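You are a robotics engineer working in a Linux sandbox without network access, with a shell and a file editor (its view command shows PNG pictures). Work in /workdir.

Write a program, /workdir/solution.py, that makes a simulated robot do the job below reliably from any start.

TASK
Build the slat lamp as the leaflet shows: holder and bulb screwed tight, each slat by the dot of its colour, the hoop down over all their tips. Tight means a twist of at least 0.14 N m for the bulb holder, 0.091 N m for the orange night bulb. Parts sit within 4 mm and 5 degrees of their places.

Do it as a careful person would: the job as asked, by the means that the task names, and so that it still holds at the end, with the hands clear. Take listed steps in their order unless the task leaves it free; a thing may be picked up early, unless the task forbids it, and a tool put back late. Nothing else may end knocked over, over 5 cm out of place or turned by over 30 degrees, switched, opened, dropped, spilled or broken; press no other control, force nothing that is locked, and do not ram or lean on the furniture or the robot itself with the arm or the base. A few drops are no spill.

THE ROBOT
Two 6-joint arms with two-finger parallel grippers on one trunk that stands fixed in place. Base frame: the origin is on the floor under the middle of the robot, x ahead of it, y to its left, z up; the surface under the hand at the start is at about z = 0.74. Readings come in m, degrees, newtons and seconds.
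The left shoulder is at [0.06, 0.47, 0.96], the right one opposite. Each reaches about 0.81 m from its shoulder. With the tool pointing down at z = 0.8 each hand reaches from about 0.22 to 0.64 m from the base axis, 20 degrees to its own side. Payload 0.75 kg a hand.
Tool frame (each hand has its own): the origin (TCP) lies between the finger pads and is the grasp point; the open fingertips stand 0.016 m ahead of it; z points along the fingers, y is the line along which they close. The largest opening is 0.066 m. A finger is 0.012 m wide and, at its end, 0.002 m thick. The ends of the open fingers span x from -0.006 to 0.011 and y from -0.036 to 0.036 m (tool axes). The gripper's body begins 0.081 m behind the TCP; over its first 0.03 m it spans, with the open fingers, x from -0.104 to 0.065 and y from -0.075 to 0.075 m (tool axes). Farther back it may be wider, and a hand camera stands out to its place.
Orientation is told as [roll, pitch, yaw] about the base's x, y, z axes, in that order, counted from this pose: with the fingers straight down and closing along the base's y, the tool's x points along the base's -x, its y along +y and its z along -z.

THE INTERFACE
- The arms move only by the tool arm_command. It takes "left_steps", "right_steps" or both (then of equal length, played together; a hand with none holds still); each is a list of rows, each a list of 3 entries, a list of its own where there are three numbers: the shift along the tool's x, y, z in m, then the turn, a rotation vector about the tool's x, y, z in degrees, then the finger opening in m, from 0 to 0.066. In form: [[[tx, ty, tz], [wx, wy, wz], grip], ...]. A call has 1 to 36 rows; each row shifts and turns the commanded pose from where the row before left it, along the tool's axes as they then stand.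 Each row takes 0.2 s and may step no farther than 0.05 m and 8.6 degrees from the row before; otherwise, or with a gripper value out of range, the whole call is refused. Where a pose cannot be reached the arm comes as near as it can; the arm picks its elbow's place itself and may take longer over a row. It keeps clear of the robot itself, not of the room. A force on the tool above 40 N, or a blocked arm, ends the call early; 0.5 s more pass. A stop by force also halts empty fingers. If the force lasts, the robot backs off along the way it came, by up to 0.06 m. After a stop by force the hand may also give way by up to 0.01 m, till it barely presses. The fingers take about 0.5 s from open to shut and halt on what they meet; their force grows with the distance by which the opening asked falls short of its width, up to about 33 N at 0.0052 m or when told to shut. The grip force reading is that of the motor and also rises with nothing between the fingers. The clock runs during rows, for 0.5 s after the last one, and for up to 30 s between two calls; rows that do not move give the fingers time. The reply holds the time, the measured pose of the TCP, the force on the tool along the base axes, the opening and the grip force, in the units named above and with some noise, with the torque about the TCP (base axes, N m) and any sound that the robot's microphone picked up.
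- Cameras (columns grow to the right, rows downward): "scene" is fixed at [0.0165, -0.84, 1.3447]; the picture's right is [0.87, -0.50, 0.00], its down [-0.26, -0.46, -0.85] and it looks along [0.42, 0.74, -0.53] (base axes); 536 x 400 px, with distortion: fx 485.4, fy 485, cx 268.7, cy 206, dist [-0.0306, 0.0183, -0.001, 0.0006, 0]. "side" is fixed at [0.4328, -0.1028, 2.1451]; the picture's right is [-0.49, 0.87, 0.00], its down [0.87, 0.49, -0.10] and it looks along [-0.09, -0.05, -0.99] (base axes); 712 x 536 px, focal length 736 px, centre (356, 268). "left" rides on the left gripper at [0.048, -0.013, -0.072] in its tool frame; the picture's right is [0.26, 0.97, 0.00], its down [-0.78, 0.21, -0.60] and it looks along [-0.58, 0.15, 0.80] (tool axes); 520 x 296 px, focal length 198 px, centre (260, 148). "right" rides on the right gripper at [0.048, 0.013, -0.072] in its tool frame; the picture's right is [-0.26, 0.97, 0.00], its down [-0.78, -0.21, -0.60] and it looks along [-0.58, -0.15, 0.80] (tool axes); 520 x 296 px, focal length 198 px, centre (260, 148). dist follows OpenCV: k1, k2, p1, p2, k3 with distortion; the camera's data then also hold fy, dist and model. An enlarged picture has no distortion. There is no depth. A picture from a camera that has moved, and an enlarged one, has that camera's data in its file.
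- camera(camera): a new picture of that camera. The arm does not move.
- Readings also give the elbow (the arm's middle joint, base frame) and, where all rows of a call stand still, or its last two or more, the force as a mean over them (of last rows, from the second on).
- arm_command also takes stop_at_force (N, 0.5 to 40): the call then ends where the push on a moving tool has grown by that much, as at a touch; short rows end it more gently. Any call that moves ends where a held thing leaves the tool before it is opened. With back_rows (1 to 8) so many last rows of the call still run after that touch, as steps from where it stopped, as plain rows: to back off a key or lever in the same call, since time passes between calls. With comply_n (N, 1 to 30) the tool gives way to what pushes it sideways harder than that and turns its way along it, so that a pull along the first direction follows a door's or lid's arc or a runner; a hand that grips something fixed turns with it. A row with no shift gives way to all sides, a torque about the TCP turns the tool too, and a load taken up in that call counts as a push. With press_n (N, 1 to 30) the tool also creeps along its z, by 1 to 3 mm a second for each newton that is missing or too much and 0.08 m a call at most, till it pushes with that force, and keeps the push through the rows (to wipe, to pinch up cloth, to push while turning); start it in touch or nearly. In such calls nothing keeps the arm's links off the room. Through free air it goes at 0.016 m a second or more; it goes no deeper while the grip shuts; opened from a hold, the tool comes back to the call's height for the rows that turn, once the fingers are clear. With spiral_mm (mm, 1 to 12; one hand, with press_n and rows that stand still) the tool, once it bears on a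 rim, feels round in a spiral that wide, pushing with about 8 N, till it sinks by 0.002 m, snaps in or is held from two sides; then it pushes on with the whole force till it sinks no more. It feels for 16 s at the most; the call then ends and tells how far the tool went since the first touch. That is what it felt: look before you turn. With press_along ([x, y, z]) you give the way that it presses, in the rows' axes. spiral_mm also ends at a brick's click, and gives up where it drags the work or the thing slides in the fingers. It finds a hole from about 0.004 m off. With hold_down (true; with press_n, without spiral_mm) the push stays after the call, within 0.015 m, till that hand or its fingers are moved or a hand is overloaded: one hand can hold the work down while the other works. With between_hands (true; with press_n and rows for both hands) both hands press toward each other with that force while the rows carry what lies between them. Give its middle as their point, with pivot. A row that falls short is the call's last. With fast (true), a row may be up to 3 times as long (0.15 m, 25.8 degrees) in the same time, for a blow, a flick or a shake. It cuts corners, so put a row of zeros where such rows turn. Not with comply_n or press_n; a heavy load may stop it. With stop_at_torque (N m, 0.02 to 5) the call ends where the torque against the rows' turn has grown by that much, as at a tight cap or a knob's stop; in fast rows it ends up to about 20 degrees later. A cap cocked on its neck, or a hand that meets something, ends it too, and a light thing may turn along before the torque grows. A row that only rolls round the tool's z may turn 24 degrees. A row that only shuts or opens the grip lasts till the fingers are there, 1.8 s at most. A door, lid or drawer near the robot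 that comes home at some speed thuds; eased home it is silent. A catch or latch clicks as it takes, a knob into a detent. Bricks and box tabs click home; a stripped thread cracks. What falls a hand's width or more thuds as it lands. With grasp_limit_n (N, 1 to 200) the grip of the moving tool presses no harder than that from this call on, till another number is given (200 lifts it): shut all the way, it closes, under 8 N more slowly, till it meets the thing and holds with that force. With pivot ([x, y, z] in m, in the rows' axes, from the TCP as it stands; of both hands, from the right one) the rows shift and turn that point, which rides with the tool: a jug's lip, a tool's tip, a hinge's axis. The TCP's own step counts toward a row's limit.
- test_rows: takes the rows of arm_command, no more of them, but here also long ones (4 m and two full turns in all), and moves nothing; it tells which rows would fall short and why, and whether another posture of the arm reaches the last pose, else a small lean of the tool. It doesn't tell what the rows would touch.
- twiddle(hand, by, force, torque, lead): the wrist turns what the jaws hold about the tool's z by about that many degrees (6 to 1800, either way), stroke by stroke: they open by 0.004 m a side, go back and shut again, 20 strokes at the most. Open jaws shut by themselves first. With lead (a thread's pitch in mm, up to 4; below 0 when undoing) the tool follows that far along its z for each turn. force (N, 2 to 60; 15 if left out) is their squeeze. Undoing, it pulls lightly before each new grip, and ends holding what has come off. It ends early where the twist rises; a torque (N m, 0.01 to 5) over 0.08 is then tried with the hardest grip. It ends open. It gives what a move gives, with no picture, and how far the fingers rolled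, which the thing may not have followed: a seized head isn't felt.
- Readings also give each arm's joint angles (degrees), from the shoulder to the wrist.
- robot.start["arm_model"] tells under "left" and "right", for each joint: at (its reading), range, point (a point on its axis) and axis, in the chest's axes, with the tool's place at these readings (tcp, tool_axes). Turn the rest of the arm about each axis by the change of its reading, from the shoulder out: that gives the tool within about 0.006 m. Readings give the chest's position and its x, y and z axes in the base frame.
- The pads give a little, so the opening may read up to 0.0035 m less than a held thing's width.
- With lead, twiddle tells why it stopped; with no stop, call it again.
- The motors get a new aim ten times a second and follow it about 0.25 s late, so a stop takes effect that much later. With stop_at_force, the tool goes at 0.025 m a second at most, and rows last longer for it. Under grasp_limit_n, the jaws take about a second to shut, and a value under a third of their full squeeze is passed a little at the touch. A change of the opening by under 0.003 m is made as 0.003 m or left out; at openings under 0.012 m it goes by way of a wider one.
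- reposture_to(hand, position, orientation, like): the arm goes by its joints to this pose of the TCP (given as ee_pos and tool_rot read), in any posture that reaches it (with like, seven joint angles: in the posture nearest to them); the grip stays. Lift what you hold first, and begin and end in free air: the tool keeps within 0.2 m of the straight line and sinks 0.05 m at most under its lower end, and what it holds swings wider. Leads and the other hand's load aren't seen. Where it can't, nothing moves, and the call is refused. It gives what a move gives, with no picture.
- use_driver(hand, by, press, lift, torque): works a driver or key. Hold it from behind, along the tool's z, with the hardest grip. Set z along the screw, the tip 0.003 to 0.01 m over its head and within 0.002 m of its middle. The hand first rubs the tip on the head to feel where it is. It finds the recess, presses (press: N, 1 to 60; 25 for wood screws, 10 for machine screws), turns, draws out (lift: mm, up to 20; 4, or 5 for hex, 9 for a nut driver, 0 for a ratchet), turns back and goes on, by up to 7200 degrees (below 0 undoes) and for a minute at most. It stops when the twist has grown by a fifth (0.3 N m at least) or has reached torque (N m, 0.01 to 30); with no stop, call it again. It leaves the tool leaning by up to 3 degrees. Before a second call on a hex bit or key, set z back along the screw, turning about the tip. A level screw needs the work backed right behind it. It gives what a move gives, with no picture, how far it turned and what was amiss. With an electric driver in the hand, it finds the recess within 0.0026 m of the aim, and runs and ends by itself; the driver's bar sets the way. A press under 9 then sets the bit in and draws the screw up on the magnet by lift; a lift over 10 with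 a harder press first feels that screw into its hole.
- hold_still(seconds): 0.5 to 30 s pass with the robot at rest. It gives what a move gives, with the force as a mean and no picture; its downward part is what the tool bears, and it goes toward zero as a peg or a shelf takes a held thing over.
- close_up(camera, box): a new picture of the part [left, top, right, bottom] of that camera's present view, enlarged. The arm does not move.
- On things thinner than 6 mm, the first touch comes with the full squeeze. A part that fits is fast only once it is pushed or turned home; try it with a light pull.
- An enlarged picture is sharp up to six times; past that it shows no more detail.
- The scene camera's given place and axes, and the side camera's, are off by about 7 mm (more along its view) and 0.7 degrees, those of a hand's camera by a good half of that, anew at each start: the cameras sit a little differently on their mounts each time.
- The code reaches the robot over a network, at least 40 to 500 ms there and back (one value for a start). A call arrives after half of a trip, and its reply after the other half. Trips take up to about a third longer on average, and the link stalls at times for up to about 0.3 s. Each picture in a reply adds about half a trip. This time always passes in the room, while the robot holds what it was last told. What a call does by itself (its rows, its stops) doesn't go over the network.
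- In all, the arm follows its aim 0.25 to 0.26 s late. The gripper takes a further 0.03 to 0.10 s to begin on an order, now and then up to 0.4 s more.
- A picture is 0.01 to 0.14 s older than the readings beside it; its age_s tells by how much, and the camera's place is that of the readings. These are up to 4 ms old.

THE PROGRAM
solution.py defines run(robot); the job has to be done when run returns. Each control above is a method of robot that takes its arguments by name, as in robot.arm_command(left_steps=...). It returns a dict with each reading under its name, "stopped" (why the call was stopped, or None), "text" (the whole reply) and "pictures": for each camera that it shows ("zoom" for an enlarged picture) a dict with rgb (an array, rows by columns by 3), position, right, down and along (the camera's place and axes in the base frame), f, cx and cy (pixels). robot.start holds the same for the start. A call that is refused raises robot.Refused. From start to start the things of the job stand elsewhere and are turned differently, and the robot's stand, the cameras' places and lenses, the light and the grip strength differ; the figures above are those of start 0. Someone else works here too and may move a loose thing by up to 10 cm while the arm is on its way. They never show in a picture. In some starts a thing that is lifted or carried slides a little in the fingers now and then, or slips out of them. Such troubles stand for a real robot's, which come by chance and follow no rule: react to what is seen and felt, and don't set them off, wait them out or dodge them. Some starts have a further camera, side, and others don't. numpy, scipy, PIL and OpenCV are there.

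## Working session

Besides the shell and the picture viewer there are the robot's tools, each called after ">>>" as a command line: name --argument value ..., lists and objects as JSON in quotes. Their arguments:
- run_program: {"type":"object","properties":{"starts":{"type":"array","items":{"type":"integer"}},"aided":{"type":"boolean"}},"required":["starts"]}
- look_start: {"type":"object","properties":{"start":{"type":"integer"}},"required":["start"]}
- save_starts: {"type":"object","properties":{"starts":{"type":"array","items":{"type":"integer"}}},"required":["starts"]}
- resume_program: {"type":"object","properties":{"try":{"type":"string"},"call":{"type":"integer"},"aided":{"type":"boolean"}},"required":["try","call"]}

Start 0 reads:
time_s: 0.0
left_ee_pos: [0.2828, 0.0658, 1.0639]
left_tool_rot: [0.6, 0.5, -0.1]
left_wrist_force: [0.4, 0.1, 0.4]
left_wrist_torque: [0.03, -0.05, -0.02]
left_width: 0.066
left_gripper_force: 0.0
left_joint angles: [61.1, 22.1, 0.0, 58.6, 0.2, 100.0, 61.0]
left_elbow: [0.141, 0.323, 1.215]
right_ee_pos: [0.314, -0.1645, 1.0556]
right_tool_rot: [-0.5, 0.4, 0.1]
right_wrist_force: [-0.2, 0.1, -0.1]
right_wrist_torque: [0.06, 0.0, 0.0]
right_width: 0.066
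right_gripper_force: 0.1
right_joint angles: [50.3, 7.7, 0.0, 81.1, 0.0, 91.8, 50.2]
right_elbow: [0.1231, -0.3941, 1.2491]
chest position: [-0.0001, 0.0, 0.9601]
chest axes: [[1.0, 0.0, 0.0], [0.0, 1.0, 0.0], [0.0, 0.0, 1.0]]
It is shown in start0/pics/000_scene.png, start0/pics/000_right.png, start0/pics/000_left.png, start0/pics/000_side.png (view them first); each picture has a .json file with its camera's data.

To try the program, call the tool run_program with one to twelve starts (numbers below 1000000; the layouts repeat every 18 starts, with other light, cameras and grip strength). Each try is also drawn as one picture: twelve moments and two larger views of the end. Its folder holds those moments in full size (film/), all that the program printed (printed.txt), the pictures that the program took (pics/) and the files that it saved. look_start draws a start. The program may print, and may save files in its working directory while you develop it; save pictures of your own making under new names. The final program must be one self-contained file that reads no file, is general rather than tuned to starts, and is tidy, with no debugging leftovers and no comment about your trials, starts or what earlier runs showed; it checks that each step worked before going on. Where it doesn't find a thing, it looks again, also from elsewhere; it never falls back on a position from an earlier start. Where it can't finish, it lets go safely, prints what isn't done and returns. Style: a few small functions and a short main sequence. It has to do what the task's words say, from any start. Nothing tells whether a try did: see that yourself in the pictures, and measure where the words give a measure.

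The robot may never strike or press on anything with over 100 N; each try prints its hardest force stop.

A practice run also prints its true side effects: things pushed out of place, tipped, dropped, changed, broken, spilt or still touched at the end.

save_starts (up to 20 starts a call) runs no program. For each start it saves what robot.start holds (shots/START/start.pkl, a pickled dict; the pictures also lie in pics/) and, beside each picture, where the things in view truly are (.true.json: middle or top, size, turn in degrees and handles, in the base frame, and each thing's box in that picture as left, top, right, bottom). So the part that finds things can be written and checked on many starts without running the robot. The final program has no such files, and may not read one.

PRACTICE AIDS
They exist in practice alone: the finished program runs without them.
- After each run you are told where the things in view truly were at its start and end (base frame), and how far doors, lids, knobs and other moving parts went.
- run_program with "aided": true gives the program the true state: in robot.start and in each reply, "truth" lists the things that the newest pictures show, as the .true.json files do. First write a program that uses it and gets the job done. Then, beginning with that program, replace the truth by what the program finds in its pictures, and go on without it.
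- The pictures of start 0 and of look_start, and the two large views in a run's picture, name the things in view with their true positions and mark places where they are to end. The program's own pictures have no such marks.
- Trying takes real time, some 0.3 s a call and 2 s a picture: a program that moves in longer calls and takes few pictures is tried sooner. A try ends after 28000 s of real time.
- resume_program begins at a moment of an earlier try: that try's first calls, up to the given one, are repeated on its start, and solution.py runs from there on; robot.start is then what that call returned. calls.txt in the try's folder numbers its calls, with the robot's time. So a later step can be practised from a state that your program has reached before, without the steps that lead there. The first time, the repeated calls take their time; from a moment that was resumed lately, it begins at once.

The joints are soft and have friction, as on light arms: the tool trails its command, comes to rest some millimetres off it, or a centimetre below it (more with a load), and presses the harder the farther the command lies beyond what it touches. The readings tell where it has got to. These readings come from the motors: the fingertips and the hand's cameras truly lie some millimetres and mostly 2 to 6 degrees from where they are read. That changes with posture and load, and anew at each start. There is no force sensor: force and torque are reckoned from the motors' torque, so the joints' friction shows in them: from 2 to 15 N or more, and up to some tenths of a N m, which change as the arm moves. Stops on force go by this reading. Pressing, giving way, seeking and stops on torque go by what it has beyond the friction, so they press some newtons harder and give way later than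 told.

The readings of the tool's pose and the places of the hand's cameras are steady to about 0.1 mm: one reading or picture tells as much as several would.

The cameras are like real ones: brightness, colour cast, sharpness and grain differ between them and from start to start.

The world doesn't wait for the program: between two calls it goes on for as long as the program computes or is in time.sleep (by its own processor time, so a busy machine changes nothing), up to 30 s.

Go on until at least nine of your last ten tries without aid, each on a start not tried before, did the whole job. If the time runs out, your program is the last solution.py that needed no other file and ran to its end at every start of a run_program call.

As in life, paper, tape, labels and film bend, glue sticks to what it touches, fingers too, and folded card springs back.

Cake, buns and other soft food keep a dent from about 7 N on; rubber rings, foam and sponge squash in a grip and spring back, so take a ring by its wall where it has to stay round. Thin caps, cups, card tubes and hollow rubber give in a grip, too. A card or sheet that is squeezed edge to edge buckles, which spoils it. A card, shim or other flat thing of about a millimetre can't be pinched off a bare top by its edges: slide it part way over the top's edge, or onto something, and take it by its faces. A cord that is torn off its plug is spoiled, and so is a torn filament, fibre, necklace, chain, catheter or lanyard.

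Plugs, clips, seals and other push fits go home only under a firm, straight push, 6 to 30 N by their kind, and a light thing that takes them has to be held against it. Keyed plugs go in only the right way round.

```bash
cd /workdir; ls -laR . | head -50; cat start0/pics/*.json; nproc; python3 -c "import sys, numpy, scipy, cv2; print(sys.version, numpy.__version__, scipy.__version__, cv2.__version__)"
```

```text
.:
total 16
drwxr-xr-x  4 agent agent 4096 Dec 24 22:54 .
drwxr-xr-x 22 root  root  4096 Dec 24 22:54 ..
drwxr-xr-x  2 agent agent 4096 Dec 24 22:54 pics
drwxr-xr-x  3 agent agent 4096 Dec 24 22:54 start0

./pics:
total 8
drwxr-xr-x 2 agent agent 4096 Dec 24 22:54 .
drwxr-xr-x 4 agent agent 4096 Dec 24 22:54 ..

./start0:
total 12
drwxr-xr-x 3 agent agent 4096 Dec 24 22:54 .
drwxr-xr-x 4 agent agent 4096 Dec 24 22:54 ..
drwxr-xr-x 2 agent agent 4096 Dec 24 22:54 pics

./start0/pics:
total 1452
drwxr-xr-x 2 agent agent   4096 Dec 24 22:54 .
drwxr-xr-x 3 agent agent   4096 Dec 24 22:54 ..
-rw-r--r-- 1 agent agent    198 Jan  1  1970 000_left.json
-rw-r--r-- 1 agent agent 261885 Jan  1  1970 000_left.png
-rw-r--r-- 1 agent agent    198 Jan  1  1970 000_right.json
-rw-r--r-- 1 agent agent 262766 Jan  1  1970 000_right.png
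-rw-r--r-- 1 agent agent    275 Jan  1  1970 000_scene.json
-rw-r--r-- 1 agent agent 347243 Jan  1  1970 000_scene.png
-rw-r--r-- 1 agent agent    199 Jan  1  1970 000_side.json
-rw-r--r-- 1 agent agent 583779 Jan  1  1970 000_side.png
{"position": [0.2348, 0.0525, 1.1359], "right": [-0.2549, 0.9669, 0.0127], "down": [0.7813, 0.1982, 0.5918], "along": [0.5697, 0.1607, -0.8059], "f": 198.0, "cx": 260.0, "cy": 148.0, "age_s": 0.034}{"position": [0.2661, -0.1513, 1.1286], "right": [0.2538, 0.9671, -0.0103], "down": [0.78, -0.1984, 0.5936], "along": [0.572, -0.1587, -0.8047], "f": 198.0, "cx": 260.0, "cy": 148.0, "age_s": 0.028}{"position": [0.0165, -0.84, 1.3447], "right": [0.8665, -0.4991, 0.0], "down": [-0.2636, -0.4577, -0.8491], "along": [0.4238, 0.7358, -0.5282], "f": 485.4, "cx": 268.7, "cy": 206.0, "fy": 485.0, "dist": [-0.0306, 0.0183, -0.001, 0.0006, 0], "model": "radial", "age_s": 0.086}{"position": [0.4328, -0.1028, 2.1451], "right": [-0.4886, 0.8725, 0.0], "down": [0.8677, 0.4859, -0.1048], "along": [-0.0914, -0.0512, -0.9945], "f": 736.3, "cx": 356.0, "cy": 268.0, "age_s": 0.057}2
3.13.15 (main, Aug  5 2026, 12:25:43) [GCC 15.3.0] 2.3.5 1.16.1 4.12.0
```

View /workdir/start0/pics/000_scene.png

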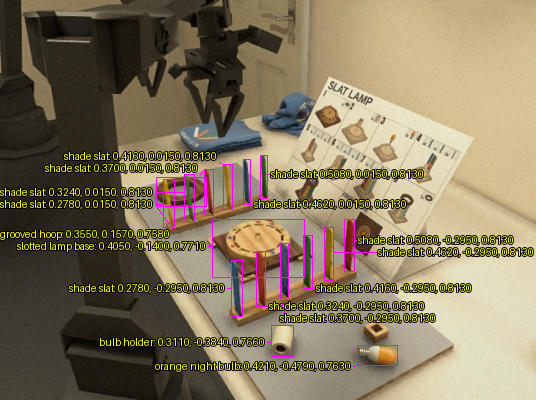

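View /workdir/start0/pics/000_right.png

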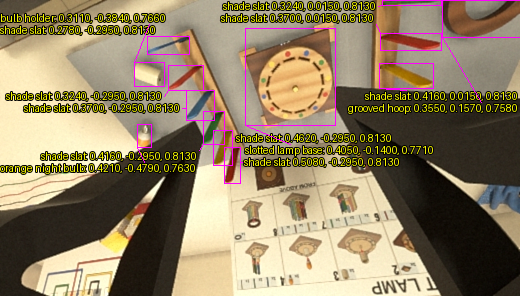

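View /workdir/start0/pics/000_left.png

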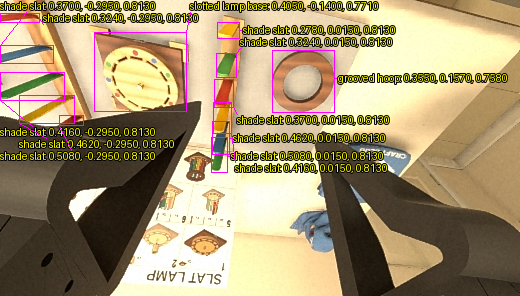

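View /workdir/start0/pics/000_side.png

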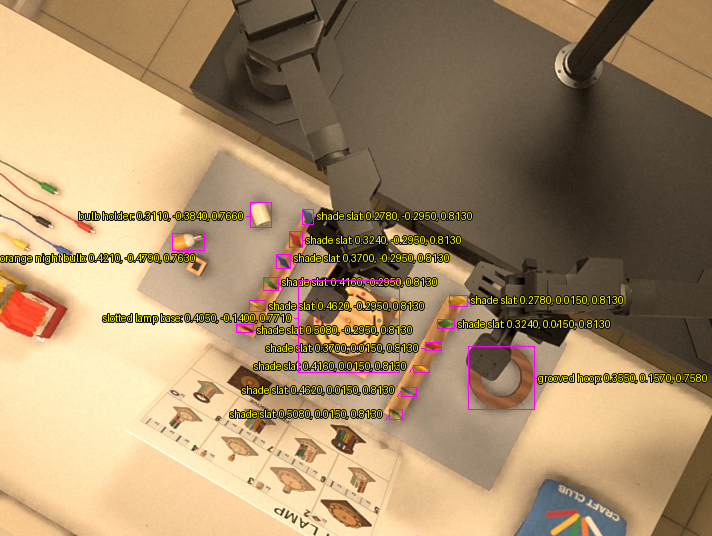

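>>> save_starts --starts '[0,1,2,3,4,5,6,7,8,9,10,11,12,13,14,15,16,17]'

```text
shots/0: start.pkl, pics/000_scene.true.json, pics/000_right.true.json, pics/000_left.true.json, pics/000_side.true.json
shots/1: start.pkl, pics/000_scene.true.json, pics/000_right.true.json, pics/000_left.true.json, pics/000_side.true.json
shots/2: start.pkl, pics/000_scene.true.json, pics/000_right.true.json, pics/000_left.true.json, pics/000_side.true.json
shots/3: start.pkl, pics/000_scene.true.json, pics/000_right.true.json, pics/000_left.true.json, pics/000_side.true.json
shots/4: start.pkl, pics/000_scene.true.json, pics/000_right.true.json, pics/000_left.true.json, pics/000_side.true.json
shots/5: start.pkl, pics/000_scene.true.json, pics/000_right.true.json, pics/000_left.true.json, pics/000_side.true.json
shots/6: start.pkl, pics/000_scene.true.json, pics/000_right.true.json, pics/000_left.true.json, pics/000_side.true.json
shots/7: start.pkl, pics/000_scene.true.json, pics/000_right.true.json, pics/000_left.true.json, pics/000_side.true.json
shots/8: start.pkl, pics/000_scene.true.json, pics/000_right.true.json, pics/000_left.true.json, pics/000_side.true.json
shots/9: start.pkl, pics/000_scene.true.json, pics/000_right.true.json, pics/000_left.true.json, pics/000_side.true.json
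shots/10: start.pkl, pics/000_scene.true.json, pics/000_right.true.json, pics/000_left.true.json, pics/000_side.true.json
shots/11: start.pkl, pics/000_scene.true.json, pics/000_right.true.json, pics/000_left.true.json, pics/000_side.true.json
shots/12: start.pkl, pics/000_scene.true.json, pics/000_right.true.json, pics/000_left.true.json, pics/000_side.true.json
shots/13: start.pkl, pics/000_scene.true.json, pics/000_right.true.json, pics/000_left.true.json, pics/000_side.true.json
shots/14: start.pkl, pics/000_scene.true.json, pics/000_right.true.json, pics/000_left.true.json, pics/000_side.true.json
shots/15: start.pkl, pics/000_scene.true.json, pics/000_right.true.json, pics/000_left.true.json, pics/000_side.true.json
shots/16: start.pkl, pics/000_scene.true.json, pics/000_right.true.json, pics/000_left.true.json, pics/000_side.true.json
shots/17: start.pkl, pics/000_scene.true.json, pics/000_right.true.json, pics/000_left.true.json, pics/000_side.true.json
```

```bash
cd /workdir; ls shots/0/pics; cat shots/0/pics/000_side.true.json | python3 -m json.tool | tr -d '\n ' | sed 's/},{/},\n{/g'; echo; python3 -c "
import pickle, numpy as np
s=pickle.load(open('shots/0/start.pkl','rb'))
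for k,v in s.items():
    if k=='pictures':
        for c,p in v.items(): print(c,{a:(b if a!='rgb' else b.shape) for a,b in p.items()})
    else: print(k,v)
"
```

```text
000_left.json
000_left.png
000_left.true.json
000_right.json
000_right.png
000_right.true.json
000_scene.json
000_scene.png
000_scene.true.json
000_side.json
000_side.png
000_side.true.json
{"time_s":0.0,"things":[{"name":"shadeslat","centre":[0.324,-0.295,0.813],"size":[0.018,0.003,0.125],"yaw":-90.0,"tilt":2,"foot_top_z":[0.751,0.876],"box":[289,231,302,247]},
{"name":"shadeslat","centre":[0.278,0.015,0.813],"size":[0.018,0.003,0.125],"yaw":-90.0,"tilt":2,"foot_top_z":[0.751,0.876],"box":[449,295,467,306]},
{"name":"shadeslat","centre":[0.416,-0.295,0.813],"size":[0.018,0.003,0.125],"yaw":-90.0,"tilt":2,"foot_top_z":[0.751,0.876],"box":[263,277,278,290]},
{"name":"shadeslat","centre":[0.462,0.015,0.813],"size":[0.018,0.003,0.125],"yaw":-90.0,"tilt":2,"foot_top_z":[0.751,0.876],"box":[401,387,416,396]},
{"name":"shadeslat","centre":[0.37,0.015,0.813],"size":[0.018,0.003,0.125],"yaw":-90.0,"tilt":2,"foot_top_z":[0.751,0.876],"box":[425,342,441,350]},
{"name":"shadeslat","centre":[0.462,-0.295,0.813],"size":[0.018,0.003,0.125],"yaw":-90.0,"tilt":2,"foot_top_z":[0.751,0.876],"box":[249,300,265,311]},
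{"name":"shadeslat","centre":[0.508,0.015,0.813],"size":[0.018,0.003,0.125],"yaw":-90.0,"tilt":2,"foot_top_z":[0.751,0.876],"box":[389,409,402,419]},
{"name":"shadeslat","centre":[0.278,-0.295,0.813],"size":[0.018,0.003,0.125],"yaw":-90.0,"tilt":2,"foot_top_z":[0.751,0.876],"box":[302,209,313,224]},
{"name":"shadeslat","centre":[0.508,-0.295,0.813],"size":[0.018,0.003,0.125],"yaw":-90.0,"tilt":2,"foot_top_z":[0.751,0.876],"box":[236,324,253,332]},
{"name":"shadeslat","centre":[0.416,0.015,0.813],"size":[0.018,0.003,0.125],"yaw":-90.0,"tilt":2,"foot_top_z":[0.751,0.876],"box":[413,365,429,372]},
{"name":"shadeslat","centre":[0.324,0.015,0.813],"size":[0.018,0.003,0.125],"yaw":-90.0,"tilt":2,"foot_top_z":[0.751,0.876],"box":[437,319,454,328]},
{"name":"shadeslat","centre":[0.37,-0.295,0.813],"size":[0.018,0.003,0.125],"yaw":-90.0,"tilt":2,"foot_top_z":[0.751,0.876],"box":[276,254,290,268]},
{"name":"groovedhoop","centre":[0.355,0.157,0.758],"size":[0.119,0.119,0.015],"yaw":-81.0,"tilt":0,"foot_top_z":[0.751,0.766],"box":[468,346,534,409]},
{"name":"bulbholder","centre":[0.311,-0.384,0.766],"size":[0.03,0.03,0.038],"yaw":48.0,"tilt":90,"foot_top_z":[0.751,0.781],"box":[250,202,271,227]},
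{"name":"orangenightbulb","centre":[0.421,-0.479,0.763],"size":[0.026,0.024,0.06],"yaw":46.0,"tilt":89,"foot_top_z":[0.75,0.776],"box":[172,233,204,250]},
{"name":"slottedlampbase","centre":[0.405,-0.14,0.771],"size":[0.14,0.14,0.04],"yaw":-90.0,"tilt":0,"foot_top_z":[0.751,0.791],"box":[298,280,399,372]}]}
stopped None
text time_s: 0.0
left_ee_pos: [0.2828, 0.0658, 1.0639]
left_tool_rot: [0.6, 0.5, -0.1]
left_wrist_force: [0.4, 0.1, 0.4]
left_wrist_torque: [0.03, -0.05, -0.02]
left_width: 0.066
left_gripper_force: 0.0
left_joint angles: [61.1, 22.1, 0.0, 58.6, 0.2, 100.0, 61.0]
left_elbow: [0.141, 0.323, 1.215]
right_ee_pos: [0.314, -0.1645, 1.0556]
right_tool_rot: [-0.5, 0.4, 0.1]
right_wrist_force: [-0.2, 0.1, -0.1]
right_wrist_torque: [0.06, 0.0, 0.0]
right_width: 0.066
right_gripper_force: 0.1
right_joint angles: [50.3, 7.7, 0.0, 81.1, 0.0, 91.8, 50.2]
right_elbow: [0.1231, -0.3941, 1.2491]
chest position: [-0.0001, 0.0, 0.9601]
chest axes: [[1.0, 0.0, 0.0], [0.0, 1.0, 0.0], [0.0, 0.0, 1.0]]
time_s 0.0
left_ee_pos [0.2828, 0.0658, 1.0639]
left_tool_rot [0.6, 0.5, -0.1]
left_wrist_force [0.4, 0.1, 0.4]
left_wrist_torque [0.03, -0.05, -0.02]
left_width 0.066
left_gripper_force 0.0
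left_joint angles [61.1, 22.1, 0.0, 58.6, 0.2, 100.0, 61.0]
left_elbow [0.141, 0.323, 1.215]
right_ee_pos [0.314, -0.1645, 1.0556]
right_tool_rot [-0.5, 0.4, 0.1]
right_wrist_force [-0.2, 0.1, -0.1]
right_wrist_torque [0.06, 0.0, 0.0]
right_width 0.066
right_gripper_force 0.1
right_joint angles [50.3, 7.7, 0.0, 81.1, 0.0, 91.8, 50.2]
right_elbow [0.1231, -0.3941, 1.2491]
chest position [-0.0001, 0.0, 0.9601]
chest axes [[1.0, 0.0, 0.0], [0.0, 1.0, 0.0], [0.0, 0.0, 1.0]]
scene {'position': array([ 0.0165, -0.84  ,  1.3447]), 'right': array([ 0.8665, -0.4991,  0.    ]), 'down': array([-0.2636, -0.4577, -0.8491]), 'along': array([ 0.4238,  0.7358, -0.5282]), 'f': 485.4, 'cx': 268.7, 'cy': 206.0, 'fy': 485.0, 'dist': array([-0.0306,  0.0183, -0.001 ,  0.0006,  0.    ]), 'model': 'radial', 'age_s': 0.086, 'rgb': (400, 536, 3)}
right {'position': array([ 0.2661, -0.1513,  1.1286]), 'right': array([ 0.2538,  0.9671, -0.0103]), 'down': array([ 0.78  , -0.1984,  0.5936]), 'along': array([ 0.572 , -0.1587, -0.8047]), 'f': 198.0, 'cx': 260.0, 'cy': 148.0, 'age_s': 0.028, 'rgb': (296, 520, 3)}
left {'position': array([0.2348, 0.0525, 1.1359]), 'right': array([-0.2549,  0.9669,  0.0127]), 'down': array([0.7813, 0.1982, 0.5918]), 'along': array([ 0.5697,  0.1607, -0.8059]), 'f': 198.0, 'cx': 260.0, 'cy': 148.0, 'age_s': 0.034, 'rgb': (296, 520, 3)}
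side {'position': array([ 0.4328, -0.1028,  2.1451]), 'right': array([-0.4886,  0.8725,  0.    ]), 'down': array([ 0.8677,  0.4859, -0.1048]), 'along': array([-0.0914, -0.0512, -0.9945]), 'f': 736.3, 'cx': 356.0, 'cy': 268.0, 'age_s': 0.057, 'rgb': (536, 712, 3)}
arm_model {'left': {'at': [61.08, 22.12, 0.0, 58.64, 0.16, 100.05, 60.96], 'range': [[-175.0, 175.0], [-104.0, 70.0], [0.0, 0.0], [2.0, 178.0], [-175.0, 175.0], [-105.0, 126.0], [-175.0, 175.0]], 'point': [[0.06, 0.47, -0.0481], [0.06, 0.47, 0.0], [0.06, 0.47, 0.0], [0.1413, 0.3228, 0.2555], [0.2368, 0.15, 0.2876], [0.2845, 0.0636, 0.3037], [0.2835, 0.0648, 0.1989]], 'axis': [[0.0, 0.0, -1.0], [0.8753, 0.4835, 0.0], [0.0, 0.0, 0.0], [0.8753, 0.4835, 0.0], [-0.4773, 0.864, -0.1606], [0.8755, 0.4832, -0.0027], [0.0092, -0.011, 0.9999]], 'slides': [False, False, False, False, False, False, False], 'tcp': [0.2827, 0.0658, 0.1039], 'tool_axes': [[-1.0, 0.0018, 0.0084], [0.0019, 0.9999, 0.011], [-0.0084, 0.011, -0.9999]]}, 'right': {'at': [50.27, 7.7, 0.0, 81.11, -0.01, 91.82, 50.15], 'range': [[-175.0, 175.0], [-104.0, 70.0], [0.0, 0.0], [2.0, 178.0], [-175.0, 175.0], [-105.0, 126.0], [-175.0, 175.0]], 'point': [[0.06, -0.47, -0.048], [0.06, -0.47, 0.0], [0.06, -0.47, 0.0], [0.1234, -0.3937, 0.2893], [0.2512, -0.2399, 0.2934], [0.3152, -0.163, 0.2955], [0.3144, -0.1639, 0.1908]], 'axis': [[0.0, 0.0, 1.0], [-0.769, 0.6392, 0.0], [0.0, 0.0, 0.0], [-0.769, 0.6392, 0.0], [0.6391, 0.7688, 0.0207], [-0.769, 0.6392, -0.0002], [-0.0069, -0.0086, -0.9999]], 'slides': [False, False, False, False, False, False, False], 'tcp': [0.3139, -0.1648, 0.0958], 'tool_axes': [[-1.0, -0.0012, 0.0061], [-0.0012, 1.0, -0.0086], [-0.0061, -0.0086, -0.9999]]}}
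```

```bash
cd /workdir; cat > summ.py <<'E'
import json,pickle,glob
for s in range(18):
    d=pickle.load(open(f'shots/{s}/start.pkl','rb'))
    th={}
    for c in d['pictures']:
        for t in json.load(open(f'shots/{s}/pics/000_{c}.true.json'))['things']:
            th[(t['name'],tuple(t['centre']))]=t
    print('==',s,list(d['pictures']),d['left_ee_pos'],d['right_ee_pos'],d['chest position'],d['arm_model']['left']['point'][1], d['pictures']['scene']['position'])
    sl=sorted([k[1] for k in th if 'slat' in k[0] and 'base' not in k[0]],key=lambda c:(round(c[1],1),c[0]))
    for k,t in th.items():
        if k[0]!='shade slat': print('  ',t['name'],t['centre'],t['size'],t['yaw'],t['tilt'],t['foot_top_z'])
    ss=[t for k,t in th.items() if k[0]=='shade slat']
    print('   slats',len(ss),sl[0],sl[5] if len(sl)>5 else '',sl[-1],set((tuple(t['size']),t['yaw'],t['tilt']) for t in ss))
E
python3 summ.py
python3 -c "
from PIL import Image
for c,(w,h) in {'scene':(536,400)}.items():
  for k in range(2):
    im=Image.new('RGB',(w*3,h*3))
    for i in range(9):
        im.paste(Image.open(f'shots/{k*9+i}/pics/000_{c}.png').resize((w,h)),((i%3)*w,(i//3)*h))
    im.save(f'm_{c}{k}.png')
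"
```

```text
== 0 ['scene', 'right', 'left', 'side'] [0.2828, 0.0658, 1.0639] [0.314, -0.1645, 1.0556] [-0.0001, 0.0, 0.9601] [0.06, 0.47, 0.0] [ 0.0165 -0.84    1.3447]
   grooved hoop [0.355, 0.157, 0.758] [0.119, 0.119, 0.015] -81.0 0 [0.751, 0.766]
   bulb holder [0.311, -0.384, 0.766] [0.03, 0.03, 0.038] 48.0 90 [0.751, 0.781]
   orange night bulb [0.421, -0.479, 0.763] [0.026, 0.024, 0.06] 46.0 89 [0.75, 0.776]
   slotted lamp base [0.405, -0.14, 0.771] [0.14, 0.14, 0.04] -90.0 0 [0.751, 0.791]
   slats 12 (0.278, -0.295, 0.813) (0.508, -0.295, 0.813) (0.508, 0.015, 0.813) {((0.018, 0.003, 0.125), -90.0, 2)}
== 1 ['scene', 'right', 'left', 'side'] [0.2769, 0.0869, 1.0653] [0.3304, -0.1274, 1.0564] [-0.0001, 0.0, 0.96] [0.06, 0.47, 0.0] [ 0.1088 -0.7859  1.4804]
   grooved hoop [0.394, 0.231, 0.758] [0.119, 0.119, 0.015] -36.0 0 [0.751, 0.766]
   bulb holder [0.307, -0.352, 0.766] [0.03, 0.03, 0.038] 23.0 90 [0.751, 0.781]
   orange night bulb [0.447, -0.474, 0.763] [0.026, 0.024, 0.06] -120.0 89 [0.75, 0.776]
   slotted lamp base [0.405, -0.14, 0.771] [0.14, 0.14, 0.04] -90.0 0 [0.751, 0.791]
   slats 12 (0.278, -0.295, 0.813) (0.508, -0.295, 0.813) (0.508, 0.015, 0.813) {((0.018, 0.003, 0.125), -90.0, 2)}
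== 2 ['scene', 'right', 'left', 'side'] [0.2748, 0.094, 1.0558] [0.3605, -0.2118, 0.9939] [-0.0, 0.0, 0.9599] [0.06, 0.47, 0.0] [0.7403 0.4474 1.3568]
   grooved hoop [0.414, 0.126, 0.758] [0.119, 0.119, 0.015] 60.0 0 [0.751, 0.766]
   bulb holder [0.359, -0.503, 0.766] [0.03, 0.03, 0.038] -145.0 90 [0.751, 0.781]
   orange night bulb [0.453, -0.369, 0.763] [0.026, 0.024, 0.06] -1.0 89 [0.75, 0.776]
   slotted lamp base [0.405, -0.14, 0.771] [0.14, 0.14, 0.04] -90.0 0 [0.751, 0.791]
   slats 12 (0.278, -0.295, 0.813) (0.508, -0.295, 0.813) (0.508, 0.015, 0.813) {((0.018, 0.003, 0.125), -90.0, 2)}
== 3 ['scene', 'right', 'left', 'side'] [0.353, 0.0243, 0.9675] [0.34, -0.2445, 1.0896] [0.0, 0.0, 0.9599] [0.06, 0.47, 0.0] [ 0.1483 -0.8611  1.4876]
   grooved hoop [0.487, 0.09, 0.758] [0.119, 0.119, 0.015] 58.0 0 [0.751, 0.766]
   bulb holder [0.379, -0.6, 0.766] [0.03, 0.03, 0.038] 14.0 90 [0.751, 0.781]
   orange night bulb [0.531, -0.505, 0.763] [0.026, 0.024, 0.06] -179.0 89 [0.75, 0.776]
   slotted lamp base [0.455, -0.24, 0.771] [0.14, 0.14, 0.04] -90.0 0 [0.751, 0.791]
   slats 12 (0.328, -0.395, 0.813) (0.558, -0.395, 0.813) (0.558, -0.085, 0.813) {((0.018, 0.003, 0.125), -90.0, 2)}
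== 4 ['scene', 'right', 'left', 'side'] [0.2711, 0.1038, 1.0665] [0.3723, -0.1901, 1.0198] [0.0, 0.0, 0.96] [0.06, 0.47, 0.0] [0.1452 0.6213 1.3271]
   grooved hoop [0.407, 0.17, 0.758] [0.119, 0.119, 0.015] 61.0 0 [0.751, 0.766]
   bulb holder [0.441, -0.315, 0.766] [0.03, 0.03, 0.038] -32.0 90 [0.751, 0.781]
   orange night bulb [0.479, -0.366, 0.763] [0.026, 0.024, 0.06] -73.0 89 [0.75, 0.776]
   slotted lamp base [0.455, -0.09, 0.771] [0.14, 0.14, 0.04] -90.0 0 [0.751, 0.791]
   slats 12 (0.328, -0.245, 0.813) (0.558, -0.245, 0.813) (0.558, 0.065, 0.813) {((0.018, 0.003, 0.125), -90.0, 2)}
== 5 ['scene', 'right', 'left', 'side'] [0.3474, 0.0671, 1.0006] [0.4397, -0.3193, 0.9906] [-0.0, -0.0001, 0.96] [0.06, 0.47, 0.0] [-0.1534 -0.7862  1.793 ]
   grooved hoop [0.533, 0.185, 0.758] [0.119, 0.119, 0.015] 121.0 0 [0.751, 0.766]
   bulb holder [0.483, -0.513, 0.766] [0.03, 0.03, 0.038] 177.0 90 [0.751, 0.781]
   orange night bulb [0.576, -0.458, 0.763] [0.026, 0.024, 0.06] 96.0 89 [0.75, 0.776]
   slotted lamp base [0.505, -0.19, 0.771] [0.14, 0.14, 0.04] -90.0 0 [0.751, 0.791]
   slats 12 (0.378, -0.345, 0.813) (0.608, -0.345, 0.813) (0.608, -0.035, 0.813) {((0.018, 0.003, 0.125), -90.0, 2)}
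== 6 ['scene', 'right', 'left', 'side'] [0.3529, 0.0308, 0.9682] [0.4121, -0.3793, 1.0077] [0.0002, -0.0001, 0.9601] [0.06, 0.47, 0.0] [-0.2412 -1.2172  1.5742]
   grooved hoop [0.374, 0.05, 0.758] [0.119, 0.119, 0.015] -56.0 0 [0.751, 0.766]
   bulb holder [0.368, -0.707, 0.755] [0.03, 0.03, 0.038] 98.0 90 [0.734, 0.776]
   orange night bulb [0.452, -0.655, 0.752] [0.026, 0.024, 0.06] 74.0 89 [0.736, 0.768]
   slotted lamp base [0.405, -0.24, 0.771] [0.14, 0.14, 0.04] -90.0 0 [0.751, 0.791]
   slats 12 (0.278, -0.395, 0.813) (0.508, -0.395, 0.813) (0.508, -0.085, 0.813) {((0.018, 0.003, 0.125), -90.0, 2)}
== 7 ['scene', 'right', 'left', 'side'] [0.4396, 0.2709, 1.0076] [0.2766, -0.0872, 1.0656] [-0.0001, -0.0002, 0.9602] [0.06, 0.47, 0.0] [-0.4117  0.684   1.505 ]
   grooved hoop [0.38, 0.221, 0.758] [0.119, 0.119, 0.015] 167.0 0 [0.751, 0.766]
   bulb holder [0.376, -0.287, 0.766] [0.03, 0.03, 0.038] 123.0 90 [0.751, 0.781]
   orange night bulb [0.439, -0.308, 0.763] [0.026, 0.024, 0.06] 139.0 89 [0.75, 0.776]
   slotted lamp base [0.405, -0.04, 0.771] [0.14, 0.14, 0.04] -90.0 0 [0.751, 0.791]
   slats 12 (0.278, -0.195, 0.813) (0.508, -0.195, 0.813) (0.508, 0.115, 0.813) {((0.018, 0.003, 0.125), -90.0, 2)}
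== 8 ['scene', 'right', 'left', 'side'] [0.3069, 0.1775, 1.0934] [0.3367, -0.1091, 1.0322] [0.0001, -0.0002, 0.96] [0.06, 0.47, 0.0] [0.8091 0.1018 1.664 ]
   grooved hoop [0.377, 0.267, 0.758] [0.119, 0.119, 0.015] -79.0 0 [0.751, 0.766]
   bulb holder [0.403, -0.249, 0.766] [0.03, 0.03, 0.038] 61.0 90 [0.751, 0.781]
   orange night bulb [0.438, -0.412, 0.763] [0.026, 0.024, 0.06] -140.0 89 [0.75, 0.776]
   slotted lamp base [0.405, -0.04, 0.771] [0.14, 0.14, 0.04] -90.0 0 [0.751, 0.791]
   slats 12 (0.278, -0.195, 0.813) (0.508, -0.195, 0.813) (0.508, 0.115, 0.813) {((0.018, 0.003, 0.125), -90.0, 2)}
== 9 ['scene', 'right', 'left', 'side'] [0.3488, 0.0585, 0.9918] [0.4359, -0.3149, 1.0386] [0.0002, -0.0001, 0.9599] [0.06, 0.47, 0.0] [ 0.7221 -0.6439  1.6843]
   grooved hoop [0.466, 0.109, 0.758] [0.119, 0.119, 0.015] -131.0 0 [0.751, 0.766]
   bulb holder [0.405, -0.53, 0.766] [0.03, 0.03, 0.038] -112.0 90 [0.751, 0.781]
   orange night bulb [0.549, -0.601, 0.752] [0.026, 0.024, 0.06] 110.0 89 [0.734, 0.77]
   slotted lamp base [0.455, -0.19, 0.771] [0.14, 0.14, 0.04] -90.0 0 [0.751, 0.791]
   slats 12 (0.328, -0.345, 0.813) (0.558, -0.345, 0.813) (0.558, -0.035, 0.813) {((0.018, 0.003, 0.125), -90.0, 2)}
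== 10 ['scene', 'right', 'left', 'side'] [0.3072, 0.1771, 1.0834] [0.2752, -0.0919, 1.0582] [0.0001, 0.0001, 0.9601] [0.06, 0.47, 0.0] [0.1377 0.6627 1.361 ]
   grooved hoop [0.346, 0.248, 0.758] [0.119, 0.119, 0.015] 10.0 0 [0.751, 0.766]
   bulb holder [0.328, -0.413, 0.766] [0.03, 0.03, 0.038] -96.0 90 [0.751, 0.781]
   orange night bulb [0.397, -0.305, 0.763] [0.026, 0.024, 0.06] 102.0 89 [0.75, 0.776]
   slotted lamp base [0.405, -0.04, 0.771] [0.14, 0.14, 0.04] -90.0 0 [0.751, 0.791]
   slats 12 (0.278, -0.195, 0.813) (0.508, -0.195, 0.813) (0.508, 0.115, 0.813) {((0.018, 0.003, 0.125), -90.0, 2)}
== 11 ['scene', 'right', 'left', 'side'] [0.3535, 0.0226, 0.9964] [0.4282, -0.3451, 1.0074] [-0.0002, -0.0, 0.9599] [0.06, 0.47, 0.0] [-0.114   0.3244  1.3959]
   grooved hoop [0.418, 0.038, 0.758] [0.119, 0.119, 0.015] -88.0 0 [0.751, 0.766]
   bulb holder [0.399, -0.492, 0.766] [0.03, 0.03, 0.038] 132.0 90 [0.751, 0.781]
   orange night bulb [0.42, -0.658, 0.752] [0.026, 0.024, 0.06] 44.0 89 [0.736, 0.768]
   slotted lamp base [0.405, -0.24, 0.771] [0.14, 0.14, 0.04] -90.0 0 [0.751, 0.791]
   slats 12 (0.278, -0.395, 0.813) (0.508, -0.395, 0.813) (0.508, -0.085, 0.813) {((0.018, 0.003, 0.125), -90.0, 2)}
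== 12 ['scene', 'right', 'left', 'side'] [0.3223, 0.1474, 1.0177] [0.3192, -0.1541, 1.0506] [-0.0, -0.0, 0.9598] [0.06, 0.47, 0.0] [ 0.6231 -0.577   1.6169]
   grooved hoop [0.47, 0.259, 0.758] [0.119, 0.119, 0.015] -147.0 0 [0.751, 0.766]
   bulb holder [0.396, -0.423, 0.766] [0.03, 0.03, 0.038] -158.0 90 [0.751, 0.781]
   orange night bulb [0.538, -0.414, 0.763] [0.026, 0.024, 0.06] 88.0 89 [0.75, 0.776]
   slotted lamp base [0.455, -0.09, 0.771] [0.14, 0.14, 0.04] -90.0 0 [0.751, 0.791]
   slats 12 (0.328, -0.245, 0.813) (0.558, -0.245, 0.813) (0.558, 0.065, 0.813) {((0.018, 0.003, 0.125), -90.0, 2)}
== 13 ['scene', 'right', 'left', 'side'] [0.3142, 0.1641, 1.0711] [0.32, -0.1517, 1.0375] [0.0001, 0.0, 0.96] [0.06, 0.47, 0.0] [-0.1729  0.4204  1.3797]
   grooved hoop [0.416, 0.165, 0.758] [0.119, 0.119, 0.015] -94.0 0 [0.751, 0.766]
   bulb holder [0.386, -0.34, 0.766] [0.03, 0.03, 0.038] 173.0 90 [0.751, 0.781]
   orange night bulb [0.493, -0.379, 0.763] [0.026, 0.024, 0.06] -11.0 89 [0.75, 0.776]
   slotted lamp base [0.405, -0.09, 0.771] [0.14, 0.14, 0.04] -90.0 0 [0.751, 0.791]
   slats 12 (0.278, -0.245, 0.813) (0.508, -0.245, 0.813) (0.508, 0.065, 0.813) {((0.018, 0.003, 0.125), -90.0, 2)}
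== 14 ['scene', 'right', 'left', 'side'] [0.3279, 0.1331, 1.0044] [0.3611, -0.2119, 1.0444] [-0.0002, 0.0002, 0.9599] [0.06, 0.47, 0.0] [ 0.722  -0.883   1.8703]
   grooved hoop [0.417, 0.196, 0.758] [0.119, 0.119, 0.015] -13.0 0 [0.751, 0.766]
   bulb holder [0.403, -0.443, 0.766] [0.03, 0.03, 0.038] -17.0 90 [0.751, 0.781]
   orange night bulb [0.492, -0.503, 0.763] [0.026, 0.024, 0.06] -174.0 89 [0.75, 0.776]
   slotted lamp base [0.405, -0.14, 0.771] [0.14, 0.14, 0.04] -90.0 0 [0.751, 0.791]
   slats 12 (0.278, -0.295, 0.813) (0.508, -0.295, 0.813) (0.508, 0.015, 0.813) {((0.018, 0.003, 0.125), -90.0, 2)}
== 15 ['scene', 'right', 'left', 'side'] [0.3719, 0.1907, 1.0061] [0.3437, -0.0842, 0.9697] [0.0, 0.0002, 0.96] [0.06, 0.47, 0.0] [ 0.7319 -0.6093  1.9244]
   grooved hoop [0.4, 0.292, 0.758] [0.119, 0.119, 0.015] -86.0 0 [0.751, 0.766]
   bulb holder [0.366, -0.401, 0.766] [0.03, 0.03, 0.038] -178.0 90 [0.751, 0.781]
   orange night bulb [0.419, -0.329, 0.763] [0.026, 0.024, 0.06] -49.0 89 [0.75, 0.776]
   slotted lamp base [0.405, -0.04, 0.771] [0.14, 0.14, 0.04] -90.0 0 [0.751, 0.791]
   slats 12 (0.278, -0.195, 0.813) (0.508, -0.195, 0.813) (0.508, 0.115, 0.813) {((0.018, 0.003, 0.125), -90.0, 2)}
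== 16 ['scene', 'right', 'left', 'side'] [0.3414, 0.0926, 1.0304] [0.3318, -0.2553, 1.099] [-0.0001, -0.0001, 0.9602] [0.06, 0.47, 0.0] [ 0.123  -0.8102  1.5103]
   grooved hoop [0.357, 0.082, 0.758] [0.119, 0.119, 0.015] -43.0 0 [0.751, 0.766]
   bulb holder [0.324, -0.563, 0.766] [0.03, 0.03, 0.038] 9.0 90 [0.751, 0.781]
   orange night bulb [0.435, -0.393, 0.763] [0.026, 0.024, 0.06] -101.0 89 [0.75, 0.776]
   slotted lamp base [0.405, -0.19, 0.771] [0.14, 0.14, 0.04] -90.0 0 [0.751, 0.791]
   slats 12 (0.278, -0.345, 0.813) (0.508, -0.345, 0.813) (0.508, -0.035, 0.813) {((0.018, 0.003, 0.125), -90.0, 2)}
== 17 ['scene', 'right', 'left', 'side'] [0.3247, 0.1415, 0.9958] [0.3496, -0.2299, 1.0802] [-0.0, 0.0001, 0.96] [0.06, 0.47, 0.0] [-0.3377  0.4962  1.7216]
   grooved hoop [0.344, 0.173, 0.758] [0.119, 0.119, 0.015] -89.0 0 [0.751, 0.766]
   bulb holder [0.379, -0.346, 0.766] [0.03, 0.03, 0.038] -107.0 90 [0.751, 0.781]
   orange night bulb [0.397, -0.452, 0.763] [0.026, 0.024, 0.06] -116.0 89 [0.75, 0.776]
   slotted lamp base [0.405, -0.14, 0.771] [0.14, 0.14, 0.04] -90.0 0 [0.751, 0.791]
   slats 12 (0.278, -0.295, 0.813) (0.508, -0.295, 0.813) (0.508, 0.015, 0.813) {((0.018, 0.003, 0.125), -90.0, 2)}
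```

View /workdir/m_scene0.png

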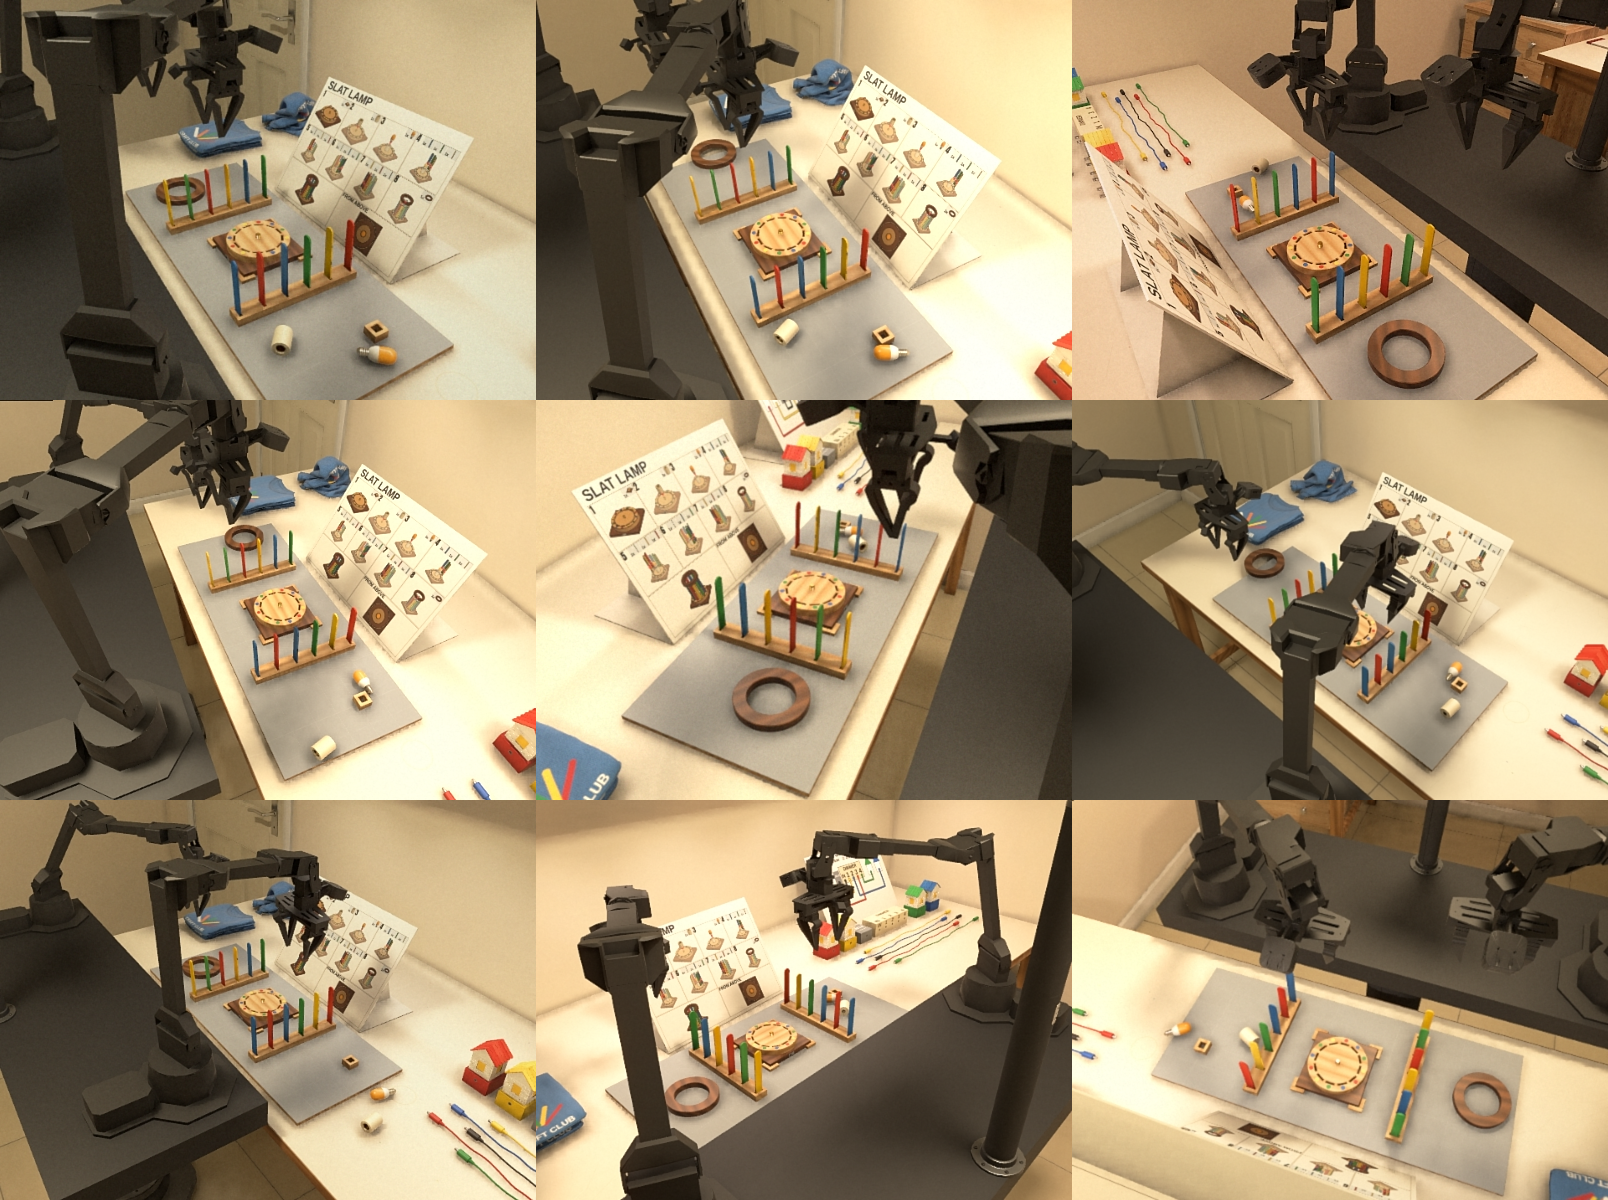

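View /workdir/m_scene1.png

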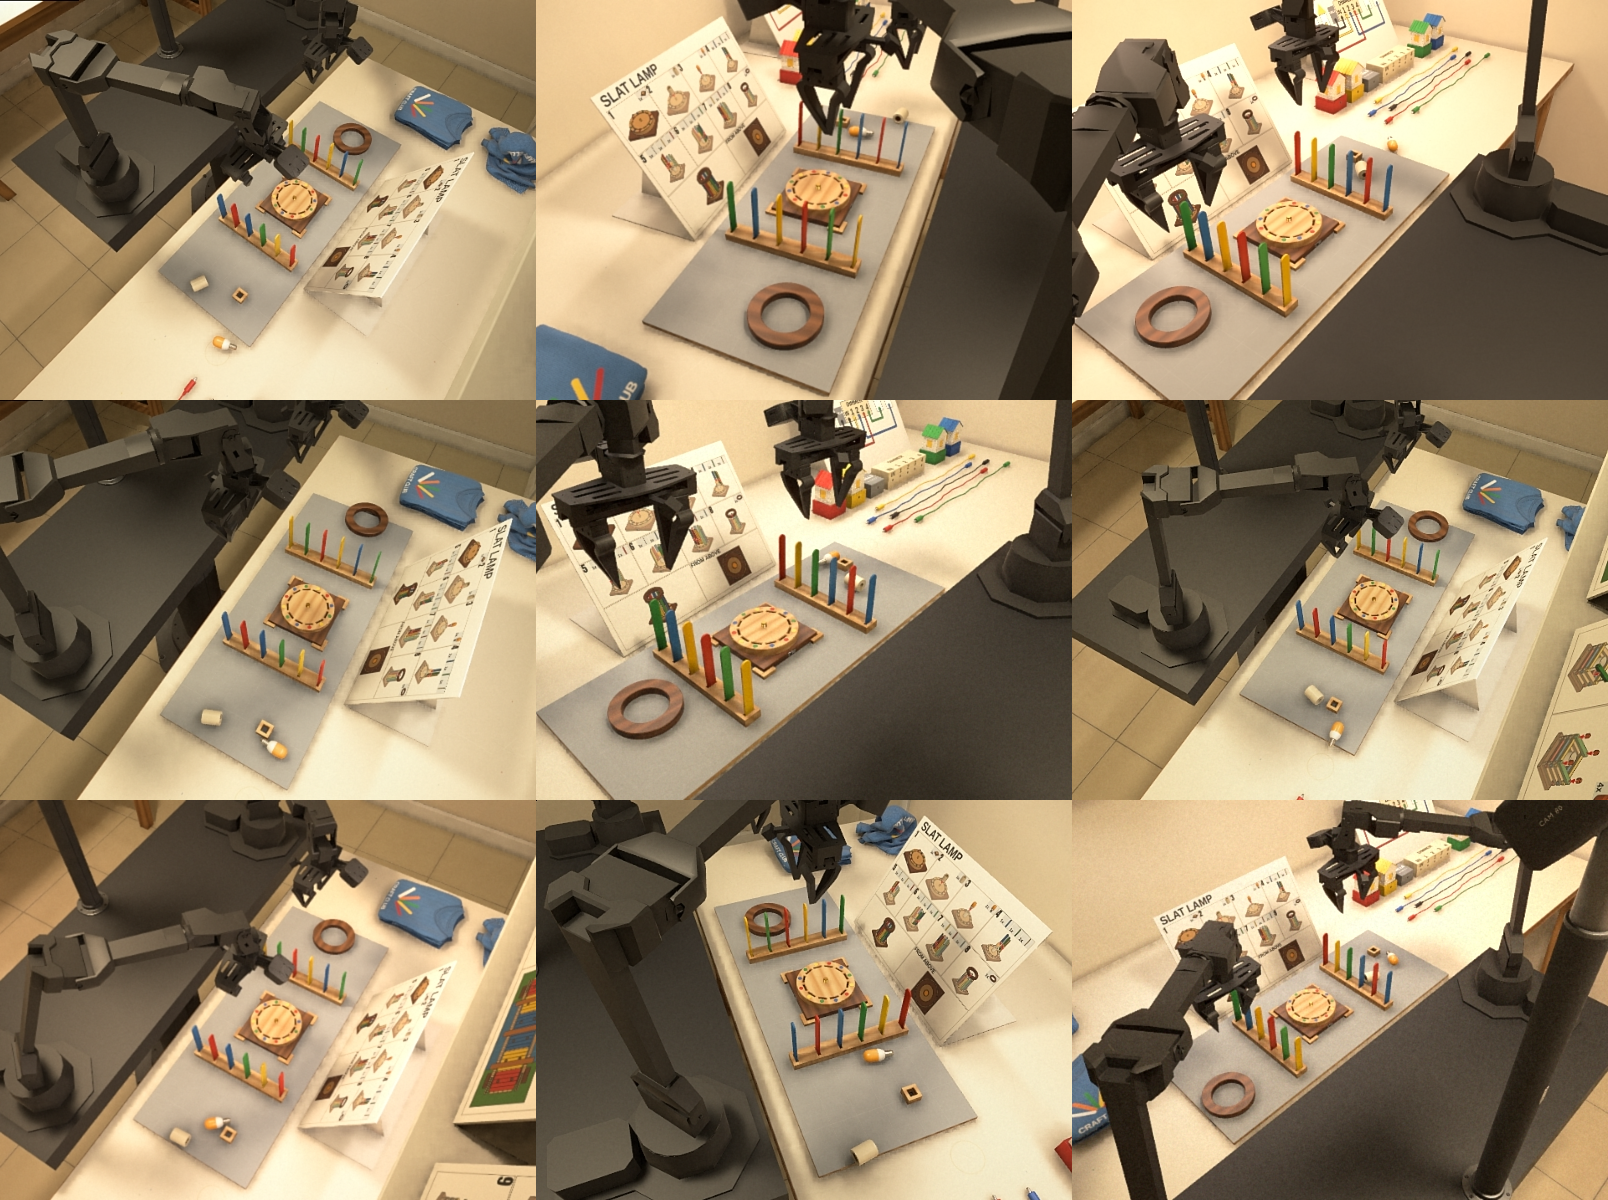

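```bash
cd /workdir; cat > solution.py <<'E'
def run(robot):
    for box in ([30,10,270,190],[30,110,270,290],[80,130,200,220],[150,70,270,160],[150,120,260,200],[220,150,340,240],[60,40,160,115],[110,20,210,95],[70,100,170,175],[120,70,220,145]):
        robot.close_up(camera="scene", box=box)
    robot.close_up(camera="right", box=[200,100,450,296])
E
```

```text
(no output)
```

>>> run_program --starts '[4]'

```text
start 4: the program ran to its end; ended at 2 s after 11 calls; force stops 0; side effects: none; picture: runs/002_start4/film.png
truly, at the start (base frame, m): shade slat middle [0.374, -0.245, 0.813], turned -90.0 degrees; shade slat middle [0.328, 0.065, 0.813], turned -90.0 degrees; shade slat middle [0.466, -0.245, 0.813], turned -90.0 degrees; shade slat middle [0.512, 0.065, 0.813], turned -90.0 degrees; shade slat middle [0.42, 0.065, 0.813], turned -90.0 degrees; shade slat middle [0.512, -0.245, 0.813], turned -90.0 degrees; shade slat middle [0.558, 0.065, 0.813], turned -90.0 degrees; shade slat middle [0.328, -0.245, 0.813], turned -90.0 degrees; shade slat middle [0.558, -0.245, 0.813], turned -90.0 degrees; shade slat middle [0.466, 0.065, 0.813], turned -90.0 degrees; shade slat middle [0.374, 0.065, 0.813], turned -90.0 degrees; shade slat middle [0.42, -0.245, 0.813], turned -90.0 degrees; grooved hoop middle [0.407, 0.17, 0.758], turned 61.0 degrees; bulb holder middle [0.441, -0.315, 0.766], turned -32.0 degrees; orange night bulb middle [0.479, -0.366, 0.763], turned -73.0 degrees; slotted lamp base middle [0.455, -0.09, 0.771], turned -90.0 degrees
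truly, at the end (base frame, m): shade slat middle [0.374, -0.245, 0.813], turned -90.0 degrees; shade slat middle [0.328, 0.065, 0.813], turned -90.0 degrees; shade slat middle [0.466, -0.245, 0.813], turned -90.0 degrees; shade slat middle [0.512, 0.065, 0.813], turned -90.0 degrees; shade slat middle [0.42, 0.065, 0.813], turned -90.0 degrees; shade slat middle [0.512, -0.245, 0.813], turned -90.0 degrees; shade slat middle [0.558, 0.065, 0.813], turned -90.0 degrees; shade slat middle [0.328, -0.245, 0.813], turned -90.0 degrees; shade slat middle [0.558, -0.245, 0.813], turned -90.0 degrees; shade slat middle [0.466, 0.065, 0.813], turned -90.0 degrees; shade slat middle [0.374, 0.065, 0.813], turned -90.0 degrees; shade slat middle [0.42, -0.245, 0.813], turned -90.0 degrees; grooved hoop middle [0.407, 0.17, 0.758], turned 61.0 degrees; bulb holder middle [0.441, -0.315, 0.766], turned -32.0 degrees; orange night bulb middle [0.479, -0.366, 0.763], turned -73.0 degrees; slotted lamp base middle [0.455, -0.09, 0.771], turned -90.0 degrees
```

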